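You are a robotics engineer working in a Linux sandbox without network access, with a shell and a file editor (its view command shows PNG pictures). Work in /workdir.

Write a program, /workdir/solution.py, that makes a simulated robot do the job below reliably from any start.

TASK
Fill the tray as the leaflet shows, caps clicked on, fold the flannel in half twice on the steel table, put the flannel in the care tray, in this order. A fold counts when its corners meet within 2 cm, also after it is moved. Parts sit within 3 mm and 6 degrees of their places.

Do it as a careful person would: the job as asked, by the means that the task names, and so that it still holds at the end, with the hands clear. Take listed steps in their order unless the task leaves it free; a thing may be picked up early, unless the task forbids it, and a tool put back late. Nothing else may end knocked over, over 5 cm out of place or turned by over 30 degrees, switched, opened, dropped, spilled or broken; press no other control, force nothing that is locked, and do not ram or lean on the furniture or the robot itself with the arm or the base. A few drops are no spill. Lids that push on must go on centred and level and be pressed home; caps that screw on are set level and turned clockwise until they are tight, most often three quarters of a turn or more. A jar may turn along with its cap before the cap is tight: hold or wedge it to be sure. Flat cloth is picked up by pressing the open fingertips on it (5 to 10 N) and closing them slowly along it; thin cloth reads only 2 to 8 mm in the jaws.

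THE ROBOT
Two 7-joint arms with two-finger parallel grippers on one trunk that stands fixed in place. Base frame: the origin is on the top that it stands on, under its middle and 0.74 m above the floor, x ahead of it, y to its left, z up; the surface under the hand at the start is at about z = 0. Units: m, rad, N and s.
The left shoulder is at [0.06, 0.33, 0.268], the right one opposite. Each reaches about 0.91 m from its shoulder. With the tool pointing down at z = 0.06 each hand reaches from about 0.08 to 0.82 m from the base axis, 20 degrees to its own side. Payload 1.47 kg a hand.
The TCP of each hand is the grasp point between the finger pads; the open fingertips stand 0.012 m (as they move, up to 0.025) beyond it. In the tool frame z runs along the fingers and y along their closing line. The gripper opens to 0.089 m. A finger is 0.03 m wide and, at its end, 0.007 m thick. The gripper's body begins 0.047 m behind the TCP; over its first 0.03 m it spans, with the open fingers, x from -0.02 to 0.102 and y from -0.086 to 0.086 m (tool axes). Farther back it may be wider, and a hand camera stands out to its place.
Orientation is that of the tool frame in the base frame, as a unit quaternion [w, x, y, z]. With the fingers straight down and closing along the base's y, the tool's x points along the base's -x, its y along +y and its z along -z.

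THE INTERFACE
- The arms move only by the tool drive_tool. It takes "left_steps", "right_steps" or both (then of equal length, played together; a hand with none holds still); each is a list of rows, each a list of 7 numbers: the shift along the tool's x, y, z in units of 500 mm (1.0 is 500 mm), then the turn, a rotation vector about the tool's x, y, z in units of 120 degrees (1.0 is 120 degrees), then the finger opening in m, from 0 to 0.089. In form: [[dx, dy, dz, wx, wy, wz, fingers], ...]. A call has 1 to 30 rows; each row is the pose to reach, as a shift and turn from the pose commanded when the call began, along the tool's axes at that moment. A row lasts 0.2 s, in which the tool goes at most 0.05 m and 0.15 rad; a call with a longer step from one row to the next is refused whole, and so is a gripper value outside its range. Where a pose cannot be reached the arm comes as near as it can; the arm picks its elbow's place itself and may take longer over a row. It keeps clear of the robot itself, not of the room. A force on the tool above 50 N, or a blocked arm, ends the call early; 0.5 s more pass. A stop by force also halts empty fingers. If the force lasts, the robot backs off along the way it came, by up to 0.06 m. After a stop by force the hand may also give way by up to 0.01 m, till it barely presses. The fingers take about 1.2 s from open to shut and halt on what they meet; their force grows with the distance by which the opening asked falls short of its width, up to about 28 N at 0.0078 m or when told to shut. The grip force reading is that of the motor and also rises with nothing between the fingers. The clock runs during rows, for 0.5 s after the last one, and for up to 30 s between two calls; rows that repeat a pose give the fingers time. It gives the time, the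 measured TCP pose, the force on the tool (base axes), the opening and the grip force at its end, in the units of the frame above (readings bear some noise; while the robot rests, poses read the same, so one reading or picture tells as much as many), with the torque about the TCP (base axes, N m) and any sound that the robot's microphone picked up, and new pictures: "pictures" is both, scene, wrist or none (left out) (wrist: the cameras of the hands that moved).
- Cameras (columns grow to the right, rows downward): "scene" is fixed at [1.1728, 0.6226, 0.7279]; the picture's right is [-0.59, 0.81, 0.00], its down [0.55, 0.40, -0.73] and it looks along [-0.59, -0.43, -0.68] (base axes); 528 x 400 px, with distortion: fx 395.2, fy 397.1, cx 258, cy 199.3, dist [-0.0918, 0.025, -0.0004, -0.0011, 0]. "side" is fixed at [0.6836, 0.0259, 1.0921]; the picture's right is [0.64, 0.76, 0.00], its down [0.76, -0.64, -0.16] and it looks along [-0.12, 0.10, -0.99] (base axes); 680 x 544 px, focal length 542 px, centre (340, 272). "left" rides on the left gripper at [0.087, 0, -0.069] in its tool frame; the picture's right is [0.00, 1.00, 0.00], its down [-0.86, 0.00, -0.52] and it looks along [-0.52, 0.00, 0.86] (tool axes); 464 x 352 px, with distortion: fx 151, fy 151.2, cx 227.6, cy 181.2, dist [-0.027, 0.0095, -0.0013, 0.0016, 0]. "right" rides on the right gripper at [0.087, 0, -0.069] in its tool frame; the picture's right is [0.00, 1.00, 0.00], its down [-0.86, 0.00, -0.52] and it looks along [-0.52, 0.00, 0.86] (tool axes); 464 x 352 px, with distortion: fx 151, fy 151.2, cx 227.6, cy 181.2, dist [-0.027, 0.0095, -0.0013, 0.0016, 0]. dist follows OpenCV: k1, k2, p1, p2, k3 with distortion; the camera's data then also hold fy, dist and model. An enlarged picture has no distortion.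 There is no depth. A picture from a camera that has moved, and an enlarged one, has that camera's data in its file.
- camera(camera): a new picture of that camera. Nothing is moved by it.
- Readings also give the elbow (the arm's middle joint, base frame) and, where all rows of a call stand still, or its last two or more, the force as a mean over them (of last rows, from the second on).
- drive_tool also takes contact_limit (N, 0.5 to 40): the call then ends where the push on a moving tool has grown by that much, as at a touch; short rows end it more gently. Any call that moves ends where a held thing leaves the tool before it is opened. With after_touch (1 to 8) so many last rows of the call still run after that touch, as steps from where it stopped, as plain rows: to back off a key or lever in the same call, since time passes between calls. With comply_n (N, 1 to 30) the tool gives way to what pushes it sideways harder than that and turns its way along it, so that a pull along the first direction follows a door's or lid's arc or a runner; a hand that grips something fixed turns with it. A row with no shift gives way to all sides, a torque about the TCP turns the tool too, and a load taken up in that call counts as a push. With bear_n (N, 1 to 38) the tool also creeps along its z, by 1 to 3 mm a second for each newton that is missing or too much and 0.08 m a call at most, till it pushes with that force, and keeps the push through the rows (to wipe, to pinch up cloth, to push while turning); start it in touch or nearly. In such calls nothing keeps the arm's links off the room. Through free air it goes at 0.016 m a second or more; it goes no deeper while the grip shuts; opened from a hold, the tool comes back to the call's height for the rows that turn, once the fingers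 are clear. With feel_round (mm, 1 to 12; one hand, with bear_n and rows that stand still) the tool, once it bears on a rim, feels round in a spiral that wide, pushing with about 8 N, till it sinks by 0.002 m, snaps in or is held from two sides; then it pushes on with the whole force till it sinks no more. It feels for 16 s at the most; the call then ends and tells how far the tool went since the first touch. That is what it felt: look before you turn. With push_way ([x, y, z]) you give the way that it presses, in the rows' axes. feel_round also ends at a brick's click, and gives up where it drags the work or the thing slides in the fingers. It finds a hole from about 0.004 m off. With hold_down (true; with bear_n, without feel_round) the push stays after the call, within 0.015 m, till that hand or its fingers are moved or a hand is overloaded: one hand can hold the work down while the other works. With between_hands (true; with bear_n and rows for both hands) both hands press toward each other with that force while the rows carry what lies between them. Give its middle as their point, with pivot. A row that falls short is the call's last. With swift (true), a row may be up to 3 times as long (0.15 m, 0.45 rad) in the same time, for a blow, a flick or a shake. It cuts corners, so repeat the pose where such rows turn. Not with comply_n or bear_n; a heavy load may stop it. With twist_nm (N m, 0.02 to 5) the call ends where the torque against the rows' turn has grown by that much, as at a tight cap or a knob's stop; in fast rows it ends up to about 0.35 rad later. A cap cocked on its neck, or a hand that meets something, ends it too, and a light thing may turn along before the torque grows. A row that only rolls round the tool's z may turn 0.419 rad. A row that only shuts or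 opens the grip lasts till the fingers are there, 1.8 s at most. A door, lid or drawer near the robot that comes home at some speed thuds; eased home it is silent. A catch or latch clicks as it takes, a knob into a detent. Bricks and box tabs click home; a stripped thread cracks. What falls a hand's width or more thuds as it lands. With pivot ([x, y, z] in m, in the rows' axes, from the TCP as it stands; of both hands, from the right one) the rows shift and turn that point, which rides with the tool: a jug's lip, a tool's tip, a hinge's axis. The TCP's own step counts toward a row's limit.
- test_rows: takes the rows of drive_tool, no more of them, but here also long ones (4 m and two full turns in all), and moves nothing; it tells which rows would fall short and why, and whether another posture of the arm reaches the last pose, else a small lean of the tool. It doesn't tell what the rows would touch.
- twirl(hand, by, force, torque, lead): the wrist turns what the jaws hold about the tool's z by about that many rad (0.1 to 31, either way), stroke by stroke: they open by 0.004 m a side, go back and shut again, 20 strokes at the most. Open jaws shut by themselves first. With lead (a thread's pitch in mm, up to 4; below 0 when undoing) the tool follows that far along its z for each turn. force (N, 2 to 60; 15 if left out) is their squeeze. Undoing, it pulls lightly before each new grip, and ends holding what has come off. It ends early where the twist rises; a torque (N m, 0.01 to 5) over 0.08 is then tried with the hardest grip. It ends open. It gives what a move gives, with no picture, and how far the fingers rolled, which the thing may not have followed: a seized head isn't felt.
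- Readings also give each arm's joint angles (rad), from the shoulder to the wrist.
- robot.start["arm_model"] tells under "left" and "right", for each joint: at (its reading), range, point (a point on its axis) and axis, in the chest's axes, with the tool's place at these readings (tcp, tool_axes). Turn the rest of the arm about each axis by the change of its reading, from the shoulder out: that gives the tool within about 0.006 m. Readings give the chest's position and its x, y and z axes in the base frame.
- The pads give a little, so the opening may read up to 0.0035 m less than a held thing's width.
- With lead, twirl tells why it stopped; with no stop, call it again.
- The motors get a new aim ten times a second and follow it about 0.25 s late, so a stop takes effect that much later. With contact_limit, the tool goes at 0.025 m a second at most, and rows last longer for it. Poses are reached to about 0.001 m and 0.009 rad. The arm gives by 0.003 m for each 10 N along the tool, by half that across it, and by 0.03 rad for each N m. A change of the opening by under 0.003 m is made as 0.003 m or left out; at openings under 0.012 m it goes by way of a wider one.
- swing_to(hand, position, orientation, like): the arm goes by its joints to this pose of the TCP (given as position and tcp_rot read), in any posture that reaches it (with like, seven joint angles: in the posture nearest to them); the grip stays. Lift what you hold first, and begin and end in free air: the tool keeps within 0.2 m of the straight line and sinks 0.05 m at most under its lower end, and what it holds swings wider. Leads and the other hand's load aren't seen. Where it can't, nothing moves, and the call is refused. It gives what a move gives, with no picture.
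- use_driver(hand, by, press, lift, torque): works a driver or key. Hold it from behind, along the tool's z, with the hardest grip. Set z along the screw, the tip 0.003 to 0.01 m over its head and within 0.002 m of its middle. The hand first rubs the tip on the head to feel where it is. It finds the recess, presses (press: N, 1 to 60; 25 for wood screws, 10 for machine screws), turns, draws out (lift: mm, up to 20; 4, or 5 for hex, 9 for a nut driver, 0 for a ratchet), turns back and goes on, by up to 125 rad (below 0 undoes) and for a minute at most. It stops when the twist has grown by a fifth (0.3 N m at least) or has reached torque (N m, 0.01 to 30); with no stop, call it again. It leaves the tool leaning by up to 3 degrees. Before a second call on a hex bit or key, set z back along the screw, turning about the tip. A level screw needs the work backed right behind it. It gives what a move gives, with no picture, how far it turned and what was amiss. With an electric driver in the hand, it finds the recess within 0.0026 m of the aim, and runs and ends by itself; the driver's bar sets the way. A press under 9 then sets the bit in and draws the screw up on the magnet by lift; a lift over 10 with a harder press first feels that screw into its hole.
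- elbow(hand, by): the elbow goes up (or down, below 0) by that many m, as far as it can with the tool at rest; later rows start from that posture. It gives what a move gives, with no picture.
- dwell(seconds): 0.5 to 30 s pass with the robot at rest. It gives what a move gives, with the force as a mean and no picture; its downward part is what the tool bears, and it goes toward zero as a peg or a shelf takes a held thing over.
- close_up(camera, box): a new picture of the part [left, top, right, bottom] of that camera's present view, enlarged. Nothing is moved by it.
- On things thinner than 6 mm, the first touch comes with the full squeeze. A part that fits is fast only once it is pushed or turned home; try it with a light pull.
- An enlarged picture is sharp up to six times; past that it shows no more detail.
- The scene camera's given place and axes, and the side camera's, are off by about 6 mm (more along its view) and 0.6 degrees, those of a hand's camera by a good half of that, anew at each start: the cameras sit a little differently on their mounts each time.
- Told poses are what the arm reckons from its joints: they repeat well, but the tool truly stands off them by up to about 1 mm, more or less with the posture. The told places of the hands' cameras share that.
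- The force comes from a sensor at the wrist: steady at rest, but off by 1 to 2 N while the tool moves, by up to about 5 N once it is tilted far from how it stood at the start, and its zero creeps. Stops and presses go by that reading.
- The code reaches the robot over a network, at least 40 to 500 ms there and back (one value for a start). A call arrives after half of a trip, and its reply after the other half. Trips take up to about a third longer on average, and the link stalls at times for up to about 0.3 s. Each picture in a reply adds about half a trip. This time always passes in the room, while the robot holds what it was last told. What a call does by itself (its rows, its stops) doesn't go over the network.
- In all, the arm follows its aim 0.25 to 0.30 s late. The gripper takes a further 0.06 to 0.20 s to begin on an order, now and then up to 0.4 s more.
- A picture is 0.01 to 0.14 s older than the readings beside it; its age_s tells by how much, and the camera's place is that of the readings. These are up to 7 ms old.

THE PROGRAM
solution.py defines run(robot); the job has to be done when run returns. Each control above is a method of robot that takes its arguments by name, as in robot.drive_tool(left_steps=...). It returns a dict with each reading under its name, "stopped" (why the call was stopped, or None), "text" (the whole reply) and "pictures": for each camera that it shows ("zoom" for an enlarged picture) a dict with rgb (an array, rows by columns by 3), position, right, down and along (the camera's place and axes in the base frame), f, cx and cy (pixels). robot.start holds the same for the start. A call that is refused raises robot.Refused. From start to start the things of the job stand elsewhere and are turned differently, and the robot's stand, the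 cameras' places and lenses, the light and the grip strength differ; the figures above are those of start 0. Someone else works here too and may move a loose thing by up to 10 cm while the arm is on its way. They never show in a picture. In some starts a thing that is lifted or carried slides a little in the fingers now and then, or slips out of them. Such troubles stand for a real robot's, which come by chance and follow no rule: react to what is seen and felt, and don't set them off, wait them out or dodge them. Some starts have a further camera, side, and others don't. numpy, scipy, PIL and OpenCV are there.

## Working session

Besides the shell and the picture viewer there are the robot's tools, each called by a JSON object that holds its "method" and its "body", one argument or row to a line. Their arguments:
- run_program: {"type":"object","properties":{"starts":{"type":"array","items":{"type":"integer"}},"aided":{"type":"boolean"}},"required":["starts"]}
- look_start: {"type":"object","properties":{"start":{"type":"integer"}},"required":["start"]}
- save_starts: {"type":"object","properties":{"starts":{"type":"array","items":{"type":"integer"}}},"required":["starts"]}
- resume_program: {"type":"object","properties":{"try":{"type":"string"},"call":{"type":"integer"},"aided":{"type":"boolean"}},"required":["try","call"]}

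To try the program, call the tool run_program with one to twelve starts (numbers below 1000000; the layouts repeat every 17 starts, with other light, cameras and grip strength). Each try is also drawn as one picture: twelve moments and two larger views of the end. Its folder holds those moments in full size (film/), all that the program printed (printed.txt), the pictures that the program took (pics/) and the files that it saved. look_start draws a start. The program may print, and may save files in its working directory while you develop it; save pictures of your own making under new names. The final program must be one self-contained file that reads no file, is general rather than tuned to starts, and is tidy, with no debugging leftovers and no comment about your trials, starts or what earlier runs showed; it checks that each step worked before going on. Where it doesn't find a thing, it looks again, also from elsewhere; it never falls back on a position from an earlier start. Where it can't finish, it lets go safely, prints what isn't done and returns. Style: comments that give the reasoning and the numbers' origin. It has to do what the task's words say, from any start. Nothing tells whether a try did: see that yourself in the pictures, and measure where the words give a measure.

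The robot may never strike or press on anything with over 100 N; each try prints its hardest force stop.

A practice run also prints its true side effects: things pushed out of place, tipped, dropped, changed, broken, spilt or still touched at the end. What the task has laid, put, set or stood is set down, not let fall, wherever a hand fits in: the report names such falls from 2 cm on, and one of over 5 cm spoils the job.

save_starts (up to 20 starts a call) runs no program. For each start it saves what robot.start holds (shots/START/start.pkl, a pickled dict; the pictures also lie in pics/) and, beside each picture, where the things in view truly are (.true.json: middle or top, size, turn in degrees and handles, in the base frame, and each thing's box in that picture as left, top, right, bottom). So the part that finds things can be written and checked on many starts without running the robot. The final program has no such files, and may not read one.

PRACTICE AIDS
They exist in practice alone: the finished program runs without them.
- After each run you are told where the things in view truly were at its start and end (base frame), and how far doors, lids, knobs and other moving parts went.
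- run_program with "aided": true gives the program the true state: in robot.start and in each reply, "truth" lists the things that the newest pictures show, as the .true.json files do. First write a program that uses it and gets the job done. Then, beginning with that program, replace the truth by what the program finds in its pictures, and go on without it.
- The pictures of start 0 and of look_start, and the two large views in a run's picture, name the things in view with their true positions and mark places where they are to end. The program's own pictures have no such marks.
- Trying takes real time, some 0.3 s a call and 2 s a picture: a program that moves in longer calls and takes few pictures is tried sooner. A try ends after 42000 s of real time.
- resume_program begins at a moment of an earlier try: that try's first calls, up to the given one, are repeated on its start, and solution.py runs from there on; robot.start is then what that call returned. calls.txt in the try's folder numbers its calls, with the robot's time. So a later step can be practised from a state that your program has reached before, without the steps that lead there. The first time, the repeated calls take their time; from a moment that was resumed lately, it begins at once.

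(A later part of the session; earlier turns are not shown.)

```bash
cd /workdir/w; wc -l src/*; cat src/a_head.py src/b_arms.py
```

```text
   138 src/a_head.py
   142 src/b_arms.py
   209 src/c_view.py
   197 src/d_things.py
   144 src/d_tscene.py
    94 src/e_pilot.py
   161 src/e_scout.py
   377 src/f_tray.py
   112 src/g_shape.py
   456 src/h_flannel.py
    28 src/z_run.py
  2058 total
"""Fill the care tray, cap the bottles, fold the flannel twice and lay it in the tray.

The leaflet shows each bottle in the socket that is ringed in its colour, and then
each cap on the bottle of its colour.  The left hand does that work and its camera
does the looking; the right hand joins in for the flannel.

A pose is [x, y, z, yaw, pitch, roll, opening].  Yaw is the heading of the hand's
camera side, and a positive pitch leans the fingers toward that side.  In a pose
that is asked for, KEEP leaves a value as it is.  Units are m, rad and N.
"""
from contextlib import suppress
from dataclasses import dataclass, field, replace
from functools import cached_property

import cv2
import numpy as np
from scipy.ndimage import gaussian_filter, label, maximum_filter
from scipy.optimize import least_squares
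from scipy.spatial import cKDTree
from scipy.spatial.distance import cdist
from scipy.spatial.transform import Rotation

rad = np.radians
KEEP = np.nan
UP = np.array([0.0, 0.0, 1.0])
FLAT = np.eye(3)[:2]
SQUARE = np.array([[-1.0, -1], [1, -1], [1, 1], [-1, 1]])

# The robot, from its description.
HANDS = ("left", "right")
SHOULDER = {"left": np.array([0.06, 0.33, 0.268]), "right": np.array([0.06, -0.33, 0.268])}
CAMERA_AT = np.array([0.087, 0.0, -0.069])
CAMERA_AXES = np.array([[0, 1, 0], [-0.8557, 0, -0.5174], [-0.5174, 0, 0.8557]])
WIDE = 0.089

# The tray, measured in its own frame: x runs along the row of sockets.
TRAY_HALF = np.array([0.125, 0.1375])
DECK_Z = 0.035  # with the rings on it
FLOOR_Z = 0.004
SEAT_Z = 0.012  # the bottom of a socket
ROW_Y = -0.109
BAY_Y = 0.0275
BAY_HALF = np.array([0.12, 0.105])
SOCKET_X = {"orange": -0.0940, "blue": -0.0483, "white": -0.0005, "yellow": 0.0513, "red": 0.0970}
RING_EDGES = (0.0008, 0.0041)  # a ring's inner and outer edge, beyond its bottle's radius

# The parts, measured in close pictures: a bottle's radius, height, neck radius and
# shoulder height, and its cap's radius and height.
SIZES = {
    "orange": (0.015, 0.084, 0.009, 0.066, 0.015, 0.026),
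    "blue": (0.013, 0.072, 0.007, 0.056, 0.013, 0.024),
    "white": (0.019, 0.052, 0.016, 0.044, 0.020, 0.016),
    "yellow": (0.017, 0.066, 0.013, 0.056, 0.017, 0.018),
    "red": (0.011, 0.076, 0.008, 0.064, 0.012, 0.020),
}

# Hue (middle, half width, in degrees) and least saturation of each colour.
HUES = {
    "red": (2, 12, 0.35),
    "orange": (24, 10, 0.40),
    "yellow": (50, 15, 0.40),
    "green": (115, 40, 0.14),
    "blue": (222, 16, 0.38),
}


class Trouble(Exception):
    """A step did not work."""


class Slip(Trouble):
    """What was held has left the fingers."""


class Refusal(Trouble):
    """The robot would not take a call, and nothing moved."""


def unit(vector):
    return vector / np.maximum(np.linalg.norm(vector, axis=-1, keepdims=True), 1e-12)


def way(angle):
    return np.stack([np.cos(angle), np.sin(angle)], -1)


def heading(vector):
    return np.arctan2(vector[1], vector[0])


def across(vector):
    """The vector turned a quarter to the left."""
    return np.stack([-vector[..., 1], vector[..., 0]], -1)


def nearest_turn(angle, near, period=2 * np.pi):
    """The angle, plus the multiple of period that brings it closest to near."""
    return near + (angle - near + period / 2) % period - period / 2


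def at_height(points, z):
    points = np.asarray(points, float)[..., :2]
    return np.concatenate([points, np.broadcast_to(z, points.shape[:-1])[..., None]], -1)


def grid(*axes):
    return np.stack(np.meshgrid(*axes, indexing="ij"), -1).reshape(-1, len(axes))


def span(reach, step):
    count = int(round(reach / step))
    return np.arange(-count, count + 1) * step


def largest_patch(mask, size):
    """The largest patch of a mask, without what is thinner than this many cells."""
    patches, _ = label(cv2.morphologyEx(mask.astype(np.uint8), cv2.MORPH_OPEN, np.ones((size, size), np.uint8)))
    return patches == 1 + np.bincount(patches.ravel(), minlength=2)[1:].argmax()


def best(options):
    """Of (score, thing) pairs, the pair with the highest score."""
    return max(options, key=lambda option: option[0])


def tool_axes(yaw, pitch=0.0, roll=0.0):
    down = Rotation.from_euler("z", yaw).as_matrix() * [1, -1, -1]
    return down @ Rotation.from_euler("YX", [pitch, roll]).as_matrix()


def azimuth(hand, point):
    return heading(np.asarray(point)[:2] - SHOULDER[hand][:2])


def tip_length(opening):
    """How far the fingertips stand beyond the TCP; they swing forward as they shut."""
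    return np.interp(opening, [0, 0.03, 0.05, 0.07, WIDE], [0.025, 0.0248, 0.0227, 0.0185, 0.012])


# ---------------------------------------------------------------- moving


class Arms:
    """The robot's controls, with poses in the base frame and the newest readings."""

    def __init__(self, robot):
        self.robot = robot
        self.now = dict(robot.start)
        self.heard = []
        self.opening = {hand: min(WIDE, robot.start[hand + "_width"]) for hand in HANDS}

    def call(self, control, **arguments):
        try:
            reply = getattr(self.robot, control)(**arguments)
        except self.robot.Refused as refusal:
            raise Refusal(refusal) from None
        self.now.update(reply)
        self.heard += reply.get("heard", "").replace(",", " ").split()
        return reply

    def position(self, hand):
        return np.array(self.now[hand + "_position"], float)

    def axes(self, hand):
        return Rotation.from_quat(np.roll(self.now[hand + "_tcp_rot"], -1)).as_matrix()

    def joints(self, hand):
        return np.array(self.now[hand + "_joint angles"], float)

    def width(self, hand):
        return self.now[hand + "_width"]

    def pose(self, hand):
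        """The present pose, with the yaw unwound as the last joint has it."""
        axes, position = self.axes(hand), self.position(hand)
        wound = azimuth(hand, position) + self.joints(hand)[6] * (1 if hand == "left" else -1)
        yaw = nearest_turn(np.arctan2(axes[0, 1], -axes[1, 1]), wound)
        pitch, roll, _ = Rotation.from_matrix(tool_axes(yaw).T @ axes).as_euler("YXZ")
        return np.array([*position, yaw, pitch, roll, self.opening[hand]])

    def rows(self, paths, step):
        """Each hand's list of poses, cut into rows along straight lines and in step."""
        rows = {hand: [self.pose(hand)] for hand in paths}
        for goals in zip(*paths.values()):
            legs = [np.nan_to_num(np.array(goal, float) - rows[hand][-1]) for hand, goal in zip(paths, goals)]
            need = max(max(np.linalg.norm(leg[:3]) / step, np.abs(leg[3:6]).sum() / 0.14) for leg in legs)
            count = max(1, int(np.ceil(need)))
            for hand, leg in zip(paths, legs):
                rows[hand] += list(rows[hand][-1] + np.outer(np.arange(1, count + 1) / count, leg))
        return {hand: np.array(poses[1:]) for hand, poses in rows.items()}

    def move(self, paths, step=0.045, **options):
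        """Take each hand through its poses.  Only a contact_limit may end that early."""
        rows = self.rows(paths, step)
        while True:
            # A call has 30 rows at most, and its turn must stay under half a circle.
            count = min(30, *(np.sum(np.cumprod(np.abs(poses[:, 3] - self.pose(hand)[3]) < 2.7))
                              for hand, poses in rows.items()))
            steps = {hand + "_steps": self.steps(hand, poses[:count]) for hand, poses in rows.items()}
            aims = {hand: poses[count - 1] for hand, poses in rows.items()}
            reply = self.call("drive_tool", **steps, **options)
            for hand, poses in rows.items():
                self.opening[hand] = aims[hand][6]
                rows[hand] = poses[count:]
            if reply["stopped"] and "contact_limit" not in options:
                raise (Slip if "left the tool" in reply["stopped"] else Trouble)(reply["stopped"])
            if "out of reach" in reply["text"] and not self.arrived(aims):
                raise Trouble("the arm does not get there")
            if reply["stopped"] or not len(rows[hand]):
                return reply

    def arrived(self, aims):
        return all(np.linalg.norm(self.position(hand) - pose[:3]) < 0.004
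                   and np.trace(self.axes(hand).T @ tool_axes(*pose[3:6])) > 1 + 2 * np.cos(0.04) for hand, pose in aims.items())

    def steps(self, hand, poses):
        """Poses as the rows of drive_tool: shifts in 0.5 m and turns in 120 degrees."""
        position, axes = self.position(hand), self.axes(hand)
        return [np.r_[(pose[:3] - position) @ axes / 0.5,
                      Rotation.from_matrix(axes.T @ tool_axes(*pose[3:6])).as_rotvec() / rad(120),
                      np.clip(pose[6], 0, WIDE)].tolist() for pose in poses]

    def to(self, hand, xy=(KEEP, KEEP), z=KEEP, yaw=KEEP, pitch=KEEP, roll=KEEP, opening=KEEP, **options):
        return self.move({hand: [[*xy[:2], z, yaw, pitch, roll, opening]]}, **options)

    def fingers(self, hands, opening):
        for hand in hands:
            self.opening[hand] = opening
        return self.call("drive_tool", **{hand + "_steps": [[0, 0, 0, 0, 0, 0, opening]] for hand in hands})

    def links(self, hand, joints):
        """The TCP, the tool's axes and each joint's point and axis, by the robot's arm model."""
        model = self.robot.start["arm_model"][hand]
        turn, shift = np.eye(3), np.array(self.robot.start["chest position"], float)
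        points, axes = np.array(model["point"]), unit(np.array(model["axis"]))
        for i, angle in enumerate(joints - model["at"]):
            own = turn @ cv2.Rodrigues(axes[i] * angle)[0]
            shift = shift + (turn - own) @ points[i]
            turn = own
            points[i], axes[i] = turn @ points[i] + shift, turn @ axes[i]
        return turn @ model["tcp"] + shift, turn @ np.array(model["tool_axes"]).T, points, axes

    def solve(self, hand, joints, pose, free=slice(None), rounds=2):
        """The joint angles for a pose, by the least change of the free joints."""
        joints = np.array(joints)
        for _ in range(rounds):
            position, turned, points, axes = self.links(hand, joints)
            miss = np.r_[pose[:3] - position, cv2.Rodrigues(tool_axes(*pose[3:6]) @ turned.T)[0].ravel()]
            rates = np.c_[np.cross(axes, position - points), axes][free].T
            change = rates.T @ np.linalg.solve(rates @ rates.T + 1e-4 * np.eye(6), miss)
            joints[free] += change / max(1.0, np.abs(change).max() / 0.4)
        return joints

    def foresee(self, hand, joints, path):
        """The joint angles along a path: the robot, too, changes its joints as little as it can."""
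        course = [joints]
        for pose in self.rows({hand: path}, 0.045)[hand]:
            course.append(self.solve(hand, course[-1], pose))
        return course

    def twisted(self, hand, pose, twist):
        """Joint angles for a pose, elbow up, with the upper arm twisted by this much."""
        toward, side = azimuth(hand, pose), 1 if hand == "left" else -1
        joints = np.array([-side * toward, 0.3, 0, 1.8, 0, 1.0, side * (pose[3] - toward)])
        for share in (0, 0.5, 1):
            joints[2] = share * twist
            joints = self.solve(hand, joints, pose, [0, 1, 3, 4, 5, 6], 8)
        return joints

    def swing(self, hand, joints):
        """Change to this posture with the tool where it is; tells whether the robot did."""
        try:
            reply = self.call("swing_to", hand=hand, position=self.now[hand + "_position"],
                              orientation=self.now[hand + "_tcp_rot"], like=joints.tolist())
        except Refusal:
            return False
        if reply["stopped"]:
            raise Trouble(reply["stopped"])
        return True
```

```bash
cd /workdir/w; cat src/h_flannel.py
```

```text
# ---------------------------------------------------------------- the flannel

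SITE_Y = 0.205  # from the table's edge to the middle of the spread flannel, which is short of the mast
HOVER_Z = 0.14
HANG_Z = 0.37  # here the flannel hangs free by two corners
SPAN = 0.115  # half the hands' distance at which its edge is still slack
LOOSE = 0.016  # the opening at which the fingers begin to let go
# Spreading: (way beyond the site, height).  The hem lands first and the rest is drawn out after it.
DRAW = ((0.195, HANG_Z), (0.165, 0.32), (-0.07, 0.08), (-0.13, 0.04))
# Folding: (way still to go, height).  The fingers hold it 0.1 m from the fold, and stay within that.
ARC = ((0.12, 0.115), (0.087, 0.115), (0.025, 0.072))
# Laying the folded flannel down: (way still to go, height).  It hangs 0.14 m below the TCP and must clear the bottles.
DRAPE = ((0.12, 0.26), (0.125, 0.16), (0.115, 0.118), (0.045, 0.074))
STACK_Z = 0.022  # the top of the four layers
P = dict(askew=dict(left=0.014, right=-0.004), short=0.053, higher=0.003)


def level(xy, z, yaw, opening=0.0):
    """A pose with the fingers straight down."""
    return np.array([*xy, z, yaw, 0, 0, opening])


@dataclass
class Pinch:
    """How a hand takes cloth, or lets it go.

    One fingertip stays on the spot.  The other sweeps inward as the fingers shut, or back as they
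    open, and the hand leans to keep that one lower by drop.  With no inward, both move alike.
    """
    spot: np.ndarray
    yaw: float
    opening: float
    inward: np.ndarray = field(default_factory=lambda: np.zeros(2))
    drop: float = 0.0
    least: float = 0.0  # the opening at which the spot lies midway between the fingertips

    def pose(self, z, opening=None):
        """The pose with the spot at this height."""
        opening = self.opening if opening is None else opening
        side = np.round(across(way(self.yaw)) @ self.inward)
        # Leaning by more than 22 degrees, the gripper's body would come down on the table.
        roll = side * np.arcsin(np.clip(self.drop / (opening + 0.007), -0.375, 0.375))
        spot = tool_axes(self.yaw, 0, roll) @ [0, side * (self.least - opening) / 2, tip_length(opening)]
        return np.r_[at_height(self.spot, z) - spot, self.yaw, 0, roll, opening]

    def low(self):
        """The pose with the fingertips about to touch."""
        return self.pose(self.drop + 0.006)

    def holding(self, z):
        return np.r_[self.pose(z, self.least)[:6], 0]


class Folder:
    """Spreads the flannel out, folds it twice and lays it in the tray."""

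    def __init__(self, arms, eyes, scene, pilot, scout):
        self.arms, self.eyes, self.scene, self.pilot, self.scout = arms, eyes, scene, pilot, scout
        self.xy = None  # where the flannel is expected
        self.yaw = None  # the heading along which it lies: from the open end to the second fold
        self.released = None  # where the fingers last let it go, which is on its top layer
        self.covered = []  # the lower corners' place, as seen before the second fold covered it
        self.tried = []  # pairs of tips that did not lead to a spread flannel
        self.taken = {}  # by hand, the pinch by which it holds the flannel

    def fold_and_stow(self):
        """Look, and take the step that fits; whatever is not a neat fold of our own is spread out anew."""
        steps = (self.first_fold, self.second_fold, self.stow)
        self.yaw = self.scene.table.yaw
        done = lifts = setbacks = 0
        for _ in range(30):
            try:
                shape = self.look(min(done, 2))
                if done == 3 and self.is_stowed(shape):
                    return
                ready = next((folds for folds in range(min(done, 2), -1, -1) if self.is_ready(shape, folds)), None)
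                if ready is not None and steps[ready](shape):
                    done, lifts = ready + 1, 0
                elif shape.area < 0.6 * SIDE ** 2 and (done or lifts % 3 == 2 or shape.is_folded(2, self.yaw)):
                    # Two hands would take all the layers at once, and lay them down as they are.
                    self.peel(shape, setbacks)
                    done = lifts = 0
                else:
                    done, lifts = 0, lifts + 1
                    self.spread(shape)
                setbacks = 0
            except Trouble as trouble:
                print(f"Setback with the flannel: {trouble}")
                self.put_back()
                setbacks += 1
                if setbacks > 5:
                    raise
        raise Trouble("the flannel does not come out neatly")

    def is_ready(self, shape, folds):
        """Whether it has so many neat folds and lies on the table, about as it was laid."""
        yaw = self.scene.table.yaw
        corners = shape.corners(yaw)
        return (shape.is_folded(folds, yaw) and not self.scene.ground(shape.middle)
                and abs(nearest_turn(heading(corners[1] - corners[0]) - yaw, 0)) < rad(25)
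                and (folds < 2 or shape.mismatch(yaw, STACK_Z, self.covered) < MEET))

    def is_stowed(self, shape):
        return (np.all(np.abs(self.scene.tray.to_own(shape.points) - [0, BAY_Y]) < BAY_HALF + 0.008)
                and shape.is_folded(2, self.yaw) and shape.mismatch(self.yaw, FLOOR_Z + STACK_Z) < MEET)

    def outline(self, xy, z, reach):
        """The flannel round a place, as the left camera sees it from where it is."""
        view = self.eyes.close(at_height(xy, z), reach)
        return Shape(view, view.cloth(self.scene.tray_tone), xy, z)

    def look(self, folds):
        """The whole flannel from above, with the right hand out of the way."""
        self.pilot.travel("right", ASIDE["right"])
        for _ in range(4):
            if self.xy is None:
                self.scene.find_cloth(self.scout.find_tray())
                if not self.scene.heap.n:
                    continue
                self.xy = (self.scene.heap.mins + self.scene.heap.maxes) / 2
            xy, self.xy = self.xy, None
            self.pilot.travel("left", self.scout.station(xy, 0.22 if folds == 2 else 0.31, rad(15), WIDE))
            shape = self.outline(xy, 0.004 + 0.005 * folds, 0.17 if folds == 2 else 0.25)
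            # Even in a heap, it covers over an eighth of its area.
            if shape.area > SIDE ** 2 / 8 or not shape.whole:
                self.xy = shape.middle
            if shape.area > SIDE ** 2 / 8 and (shape.whole or np.linalg.norm(shape.middle - xy) < 0.015):
                return shape
        raise Trouble("it is not to be seen whole")

    def corner(self, expected, outward, aside):
        """A corner as seen from close by; outward and aside are the ways out over its two edges."""
        x, y = np.array([outward, aside]) @ (self.outline(expected, 0.008, 0.075).points - expected).T
        end = x[(np.abs(y + 0.028) < 0.013) & (np.abs(x - 0.01) < 0.045)]
        side = y[(np.abs(x - np.median(end) + 0.018) < 0.01) & (np.abs(y) < 0.03)] if len(end) else end
        if min(len(end), len(side)) < 4:
            raise Trouble("its corner is not where it was")
        return expected + np.median(end) * outward + np.median(side) * aside

    def gap(self, paths):
        """The least room that the hands have at these poses, to each other and to the things; -1 if out of reach."""
        gaps = []
        if len(paths) == 2:
            # The left hand waits over its pinch while the right one comes.
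            left, right = (np.r_[paths[hand][0][:2], 0.125, paths[hand][0][3:]] for hand in HANDS)
            gaps += [self.pilot.apart({"left": left, "right": right + share * (ASIDE["right"] - right)}) for share in (0.1, 0.25, 0.5)]
        for poses in zip(*paths.values()):
            poses = dict(zip(paths, poses))
            for hand, pose in poses.items():
                axes = tool_axes(*pose[3:6])
                if abs(pose[3] - azimuth(hand, pose)) > WRIST_TURN or not reachable(hand, pose[:3], axes):
                    return -1
                gaps.append(self.scene.room(pose[:3] + hand_points(pose[6]) @ axes.T, self.scene.others(), False))
            gaps.append(self.pilot.apart({**ASIDE, **poses}))
        return min(gaps)

    def hover(self, pinches, paths):
        """Bring the hands over their pinches; paths are what is to follow."""
        if "left" not in pinches:
            self.pilot.travel("left", ASIDE["left"], HOVER_Z)
        for hand, pinch in pinches.items():
            self.pilot.travel(hand, pinch.pose(0.1), HOVER_Z, [pinch.low(), *paths[hand]])

    def take(self, pinches, paths, force, least):
        """Press the open fingertips on the cloth, shut them slowly and go to the first pose of the paths."""
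        arms = self.arms
        arms.move({hand: [pinch.pose(0.055)] for hand, pinch in pinches.items()})
        arms.move({hand: [pinch.low()] for hand, pinch in pinches.items()}, step=0.005, contact_limit=5)
        arms.move({hand: [np.full(7, KEEP)] * 5 for hand in pinches}, bear_n=force)
        heights = {hand: arms.position(hand)[2] - pinch.pose(0)[2] for hand, pinch in pinches.items()}
        self.taken = pinches
        # Shut faster than 4 mm a row, the fingertips slide over the cloth.
        openings = np.r_[np.arange(max(pinch.opening for pinch in pinches.values()), 0, -0.004)[1:], 0, 0]
        for _ in range(3):
            try:
                arms.move({hand: [pinch.pose(heights[hand], opening) for opening in openings]
                           for hand, pinch in pinches.items()}, bear_n=force)
                break
            except Slip:
                # A crease that flattens between the pads passes for that; they are not shut yet.
                openings = openings[openings < max(map(arms.width, pinches)) + 1e-6]
        # The four layers read 0.016.
        if max(map(arms.width, pinches)) > 0.03:
            self.taken = {}
            raise Trouble("the fingers met something hard")
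        arms.move({hand: path[:1] for hand, path in paths.items()}, 0.025)
        if min(map(arms.width, pinches)) < least:
            raise Trouble("the fingers did not get it")

    def lay(self, pinches, z):
        """Open one finger only, so that the end in the fingers falls out flat after it."""
        self.taken, self.released = {}, pinches["left"].spot
        self.arms.fingers(list(pinches), LOOSE)
        self.arms.move({hand: [pinch.pose(z, opening) for opening in np.r_[np.linspace(LOOSE, pinch.opening, 8)[1:], pinch.opening]]
                        for hand, pinch in pinches.items()})
        self.rise(pinches)

    def rise(self, hands):
        self.arms.move({hand: [[KEEP, KEEP, max(self.arms.position(hand)[2], 0.11), *[KEEP] * 4]] for hand in hands}, 0.025)

    def put_back(self):
        """After a setback, let down what is still held, and leave the hands open and clear."""
        arms = self.arms
        holding = {hand: pinch for hand, pinch in self.taken.items() if arms.width(hand) > 0.001}
        self.taken = {}
        for hand in set(HANDS) - set(holding):
            arms.fingers([hand], max(arms.opening[hand], 0.05))
            self.pilot.travel(hand, ASIDE[hand]) if holding else self.rise([hand])
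        if len(holding) == 1:
            (hand, pinch), = holding.items()
            # From high up it is laid out at the site, where it cannot slide off the table.
            if arms.position(hand)[2] > 0.13:
                return self.draw([hand], 0.0)
            arms.move({hand: [level(pinch.spot, KEEP, pinch.yaw)]}, 0.025)
        if holding:
            arms.move({hand: [level([KEEP, KEEP], 0.055, KEEP)] for hand in holding}, 0.025, contact_limit=8)
            arms.fingers(list(holding), 0.05)
            self.rise(holding)

    # ---- spreading

    def site(self):
        """Where to spread it: 2.5 cm short of the tray, and no farther out than the right hand reaches well."""
        table = self.scene.table
        nearest = table.to_own(self.scene.tray.to_base(SQUARE * TRAY_HALF))[:, 0].min()
        return Frame(table.to_base([min(nearest - SIDE / 2 - 0.025, 0.24), SITE_Y]), table.yaw)

    def hanging(self, hand, span, beyond, z):
        """The pose in which a hand holds its corner of the edge that is laid nearest to the table's edge."""
        site, side = self.site(), 1 if hand == "left" else -1
        return level(site.to_base([side * span, beyond]), z, site.yaw - rad(90 + 45 * side))

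    def plan_lift(self, tips, opening=0.06):
        """Pinches for these tips (place and inward heading, by hand) and paths that hang the flannel up, or None."""
        ends = {hand: self.hanging(hand, SPAN * (len(tips) - 1), 0.15, HANG_Z) for hand in tips}
        middle = np.mean([xy for xy, _ in tips.values()], 0)
        turn = 0.0
        if len(tips) == 2:
            # Turned farther than this, the arms would cross.
            turn = nearest_turn(self.scene.table.yaw - heading(tips["left"][0] - tips["right"][0]), rad(-45))
            if not rad(-140) < turn < rad(50):
                return None
        # Shut along the line that halves a corner, the fingers get the very corner.
        for skew, inset in ((0, 0.015), (20, 0.015), (-20, 0.015), (40, 0.015), (-40, 0.015), (0, 0.035)):
            pinches, paths = {}, {}
            for hand, (xy, inward) in tips.items():
                side, end = 1 if hand == "left" else -1, ends[hand]
                yaw = nearest_turn(inward + side * rad(90 + skew), end[3] - turn, np.pi * len(tips))
                pinches[hand] = pinch = Pinch(xy + inset * way(inward), yaw, opening)
                # The hands go round each other, not past each other.
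                spoke, goal = pinch.spot - middle, np.mean([pose[:2] for pose in ends.values()], 0)
                paths[hand] = [level(middle + share * (goal - middle) + way(heading(spoke) + share * turn)
                                     * np.interp(share, [0, 0.6], [np.linalg.norm(spoke), SPAN * (len(tips) - 1)]),
                                     z, yaw + share * (end[3] - yaw))
                               for share, z in ((0, 0.09), (0, 0.2), (0.25, 0.29), (0.5, 0.34), (0.75, HANG_Z))] + [end]
            # A wall of the tray must not stand between the fingers.
            swept = [pinch.spot + np.outer(span(opening / 2, 0.002), across(way(pinch.yaw))) for pinch in pinches.values()]
            if (self.scene.tray.distance(at_height(swept, 0.02)).min() > 0.005
                    and self.gap({hand: [pinches[hand].low(), *paths[hand]] for hand in tips}) > 0):
                return pinches, paths
        return None

    def choose_tips(self, shape):
        """The tips that are likeliest the two ends of one edge; now and then one tip, which shakes up what lies double."""
        options = [(likeness - 1.5, {hand: index}) for index, likeness in shape.tips.items() for hand in HANDS]
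        for right in shape.tips:
            for left in shape.tips:
                places = shape.points[[right, left]]
                if np.linalg.norm(places[1] - places[0]) > 0.16:
                    options.append((shape.tips[right] + shape.tips[left] + shape.edge_likeness(right, left),
                                    {"right": right, "left": left}))

        def merit(option):
            places = shape.points[list(option[1].values())]
            return option[0] - sum(len(old) == len(places) and np.abs(old - places).max() < 0.04 for old in self.tried)

        for _, choice in sorted(options, key=merit, reverse=True):
            tips = {hand: (shape.points[index], shape.inward(index)) for hand, index in choice.items()}
            if self.plan_lift(tips):
                self.tried.append(shape.points[list(choice.values())])
                return tips
        raise Trouble("there is no room to take it")

    def from_above(self, xy, inward):
        """A tip as seen from straight above, where its unknown height does not shift it."""
        self.pilot.travel("left", self.scout.station(xy, 0.17, rad(15), WIDE))
        shape = self.outline(xy, 0.004, 0.11)
        near = [(likeness - np.linalg.norm(shape.points[index] - xy) / 0.05, index) for index, likeness in shape.tips.items()]
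        merit, index = best(near + [(0, None)])
        return (shape.points[index], shape.inward(index)) if merit > 0 else (xy, inward)

    def spread(self, shape):
        """Hang it up by two corners, and draw it out over the table."""
        tips = self.choose_tips(shape)
        plan = self.plan_lift({hand: self.from_above(*tip) for hand, tip in tips.items()}) or self.plan_lift(tips)
        self.draw_out(*plan, 7)
        # If it has not opened, the same edge would only bring the same again.
        self.tried.append(self.site().to_base(SQUARE[:2] * SIDE / 2))

    def peel(self, shape, misses):
        """Hang it up by a narrow pinch in its top layer alone, a little wider after each miss; it then falls open."""
        near = shape.middle if self.released is None else self.released
        for index in sorted(shape.tips, key=lambda index: np.linalg.norm(shape.points[index] - near)):
            inward = shape.inward(index)
            for hand in HANDS:
                plan = self.plan_lift({hand: (shape.points[index] + 0.045 * way(inward), inward)}, 0.04 + 0.005 * misses)
                if plan:
                    self.tried = []
                    return self.draw_out(*plan, 6 + misses)
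        raise Trouble("there is no room to take it")

    def draw_out(self, pinches, paths, force):
        arms, span = self.arms, 0.0
        self.hover(pinches, {hand: path + [self.hanging(hand, SPAN, *DRAW[-1])] for hand, path in paths.items()})
        self.take(pinches, paths, force, 0.0012)
        arms.move({hand: path[1:] for hand, path in paths.items()}, 0.035)
        if len(pinches) == 2:
            arms.move({hand: [self.hanging(hand, SPAN + 0.02, 0.15, HANG_Z)] for hand in pinches}, 0.005, contact_limit=2)
            span = np.linalg.norm(arms.position("left") - arms.position("right")) / 2 - 0.003
        self.draw(list(pinches), span)

    def draw(self, hands, span):
        """Lay down what hangs from these hands."""
        self.xy = self.site().xy
        self.arms.move({hand: [self.hanging(hand, span, *point) for point in DRAW] for hand in hands}, 0.035)
        self.taken, self.released = {}, self.arms.position(hands[0])[:2]
        self.arms.fingers(hands, 0.05)
        self.rise(hands)

    # ---- folding

    def arc(self, pinch, landing, z, higher=0.0):
        """The path that carries what a pinch takes over to where it is let go."""
        ahead = unit(landing.spot - pinch.spot)
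        return [level(pinch.spot + 0.03 * ahead, 0.055, pinch.yaw),
                *(level(landing.spot - back * ahead, height + higher, pinch.yaw) for back, height in ARC), landing.holding(z)]

    def first_fold(self, shape):
        """Each hand takes a far corner to the corner at the table's edge; tells whether there was room for that."""
        corners = shape.corners(self.scene.table.yaw)
        # The second fold will push the inner layer out by pi times its thickness, 23 mm.
        # Laid slack and a little askew, it stands out by less, and alike at both its ends.
        askew = {hand: shift * unit(corners[0] - corners[1]) for hand, shift in P["askew"].items()}
        for turn, inset in grid([np.pi, 0], [0.04, 0.055]):
            pinches, landings = {}, {}
            for hand, order in (("left", [2, 1, 3, 0]), ("right", [3, 0, 2, 1])):
                start, end, other_start, other_end = corners[order]
                ahead, inward = unit(end - start), unit(other_start - start)
                # The right hand may have to take it farther from the corner, to clear the mast.
                within = inset if hand == "right" else 0.04
                spot = start + within * inward + 0.046 * ahead
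                yaw = nearest_turn(heading(across(ahead)), heading(inward) + turn * (hand == "left"), np.pi)
                pinches[hand] = Pinch(spot, nearest_turn(yaw, azimuth(hand, spot)), 0.05, ahead)
                # The lower half is drawn along by some 3 mm.
                landings[hand] = Pinch(end + within * unit(other_end - end) - (0.048 if hand == "left" else 0.04) * ahead + askew[hand],
                                       pinches[hand].yaw, 0.075, -ahead, least=LOOSE)
            paths = {hand: self.arc(pinches[hand], landings[hand], 0.017) for hand in HANDS}
            if self.gap({hand: [pinches[hand].low(), *paths[hand], landings[hand].pose(0.017)] for hand in HANDS}) > -0.001:
                break
        else:
            return False
        self.hover(pinches, paths)
        self.take(pinches, paths, 7, 0.002)
        self.arms.move({hand: path[1:] for hand, path in paths.items()}, 0.025)
        self.lay(landings, 0.017)
        self.xy = [0.375, 0.375, 0.125, 0.125] @ corners
        return True

    def second_fold(self, shape):
        """The left hand takes both layers at the end by the tray to the other end; tells whether there was room."""
        corners = shape.corners(self.scene.table.yaw)
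        ahead = unit(corners[0] + corners[3] - corners[1] - corners[2])
        aside = across(ahead)
        yaw = nearest_turn(heading(aside), azimuth("left", shape.middle))
        # The open end needs room from the right arm's foot, so it must not come to lie far behind the mast.
        pull = np.clip(0.035 - self.scene.table.to_own(corners[0])[0], 0, 0.05)

        def plan(start, end, higher=P["higher"]):
            pinch = Pinch(start + 0.055 * ahead - 0.07 * aside, yaw, 0.06, ahead, 0.005)
            # The outer layer is to end 10 mm short, and the pinch draws the corners in by 4 mm.
            landing = Pinch(end - P["short"] * ahead - 0.072 * aside, yaw, 0.075, -ahead, least=LOOSE)
            path = self.arc(pinch, landing, 0.029, higher)
            if pull > 0.01:
                # Lifted straight up, the strip slides toward the hand.
                path[0] = level(pinch.spot, 0.065 + 1.5 * pull, yaw)
            return pinch, landing, path

        # The stiff fold draws the lower half along, by 10 to 30 mm.
        start, end = corners[1], corners[0] + (0.02 - 1.3 * pull) * ahead
        pinch, landing, path = plan(start, end)
        if self.gap({"left": [pinch.low(), *path, landing.pose(0.029)]}) < -0.003:
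            return False
        self.hover({"left": pinch}, {"left": path})
        start = self.corner(start, -ahead, aside)
        pinch, landing, path = plan(start, end)
        self.take({"left": pinch}, {"left": path}, 9, 0.004)
        self.arms.move({"left": path[1:]}, 0.025)
        higher = P["higher"]
        for _ in range(3):
            aim, end = end, self.corner(end, ahead, aside)
            # Pulled on at this height, the whole stack would slide.  A higher arc rolls the fold on instead.
            lack = (end - aim) @ ahead
            higher += lack / 2
            _, landing, path = plan(start, end, higher)
            self.arms.move({"left": path[2 if lack > 0.007 else -1:]}, 0.025 if lack > 0.007 else 0.01)
            if lack <= 0.007:
                break
        self.covered = [self.corner(end, ahead, aside)]
        self.lay({"left": landing}, 0.029)
        self.xy = end - 0.075 * (ahead + aside)
        return True

    # ---- into the tray

    def plan_stow(self, corner, outward):
        """The pinch at the open end of the folded flannel, the path into the bay and the landing there."""
        tray, aside = self.scene.tray, across(outward)
        spot = corner - 0.052 * outward - 0.06 * aside
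        # The outer fingertip runs on the table, below the four layers, and scoops their ends up together.
        pinch = Pinch(spot, nearest_turn(heading(aside), azimuth("left", spot)), 0.056, -outward, 0.011)
        z, options = FLOOR_Z + 0.014, []
        for quarter in range(4):
            drawn = way(tray.yaw + quarter * np.pi / 2)
            end = tray.to_base([0, BAY_Y]) + 0.022 * drawn + 0.015 * across(drawn)
            landing = Pinch(end, nearest_turn(heading(across(drawn)), azimuth("left", end)), 0.064, -drawn, 0.008, LOOSE)
            path = [level(spot - back * outward, height, pinch.yaw) for back, height in ((0.025, 0.075), (0.07, 0.175), (0.1, 0.26))]
            path += [level(end - back * drawn, height, landing.yaw) for back, height in DRAPE] + [landing.holding(z)]
            gap = self.gap({"left": [pinch.low(), *path, landing.pose(z)]})
            # The bay is 3 cm longer along the row of sockets.
            options.append((min(gap, 0.012) - 0.003 * (quarter % 2) - 0.0003 * abs(landing.yaw - pinch.yaw), path, landing))
        gap, path, landing = best(options)
        return (pinch, path, landing) if gap > -0.005 else None

    def stow(self, shape):
        """Tells whether there was room for it."""
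        scene = self.scene
        self.pilot.travel("left", self.scout.station(scene.tray.xy, 0.24))
        if not self.scout.follow_tray(self.eyes.close(at_height(scene.tray.xy, DECK_Z), 0.18)):
            self.scout.find_tray()
        corners = shape.corners(scene.table.yaw)
        outward = unit(corners[0] + corners[3] - corners[1] - corners[2])
        plan = self.plan_stow(corners[0], outward)
        if plan:
            self.hover({"left": plan[0]}, {"left": plan[1]})
            plan = self.plan_stow(self.corner(corners[0], outward, across(outward)), outward)
        if not plan:
            return False
        pinch, path, landing = plan
        self.covered = []
        self.take({"left": pinch}, {"left": path}, 10, 0.008)
        self.arms.move({"left": path[1:]}, 0.025)
        self.lay({"left": landing}, FLOOR_Z + 0.014)
        self.xy, self.yaw = scene.tray.to_base([0, BAY_Y]), heading(landing.inward)
        return True
```

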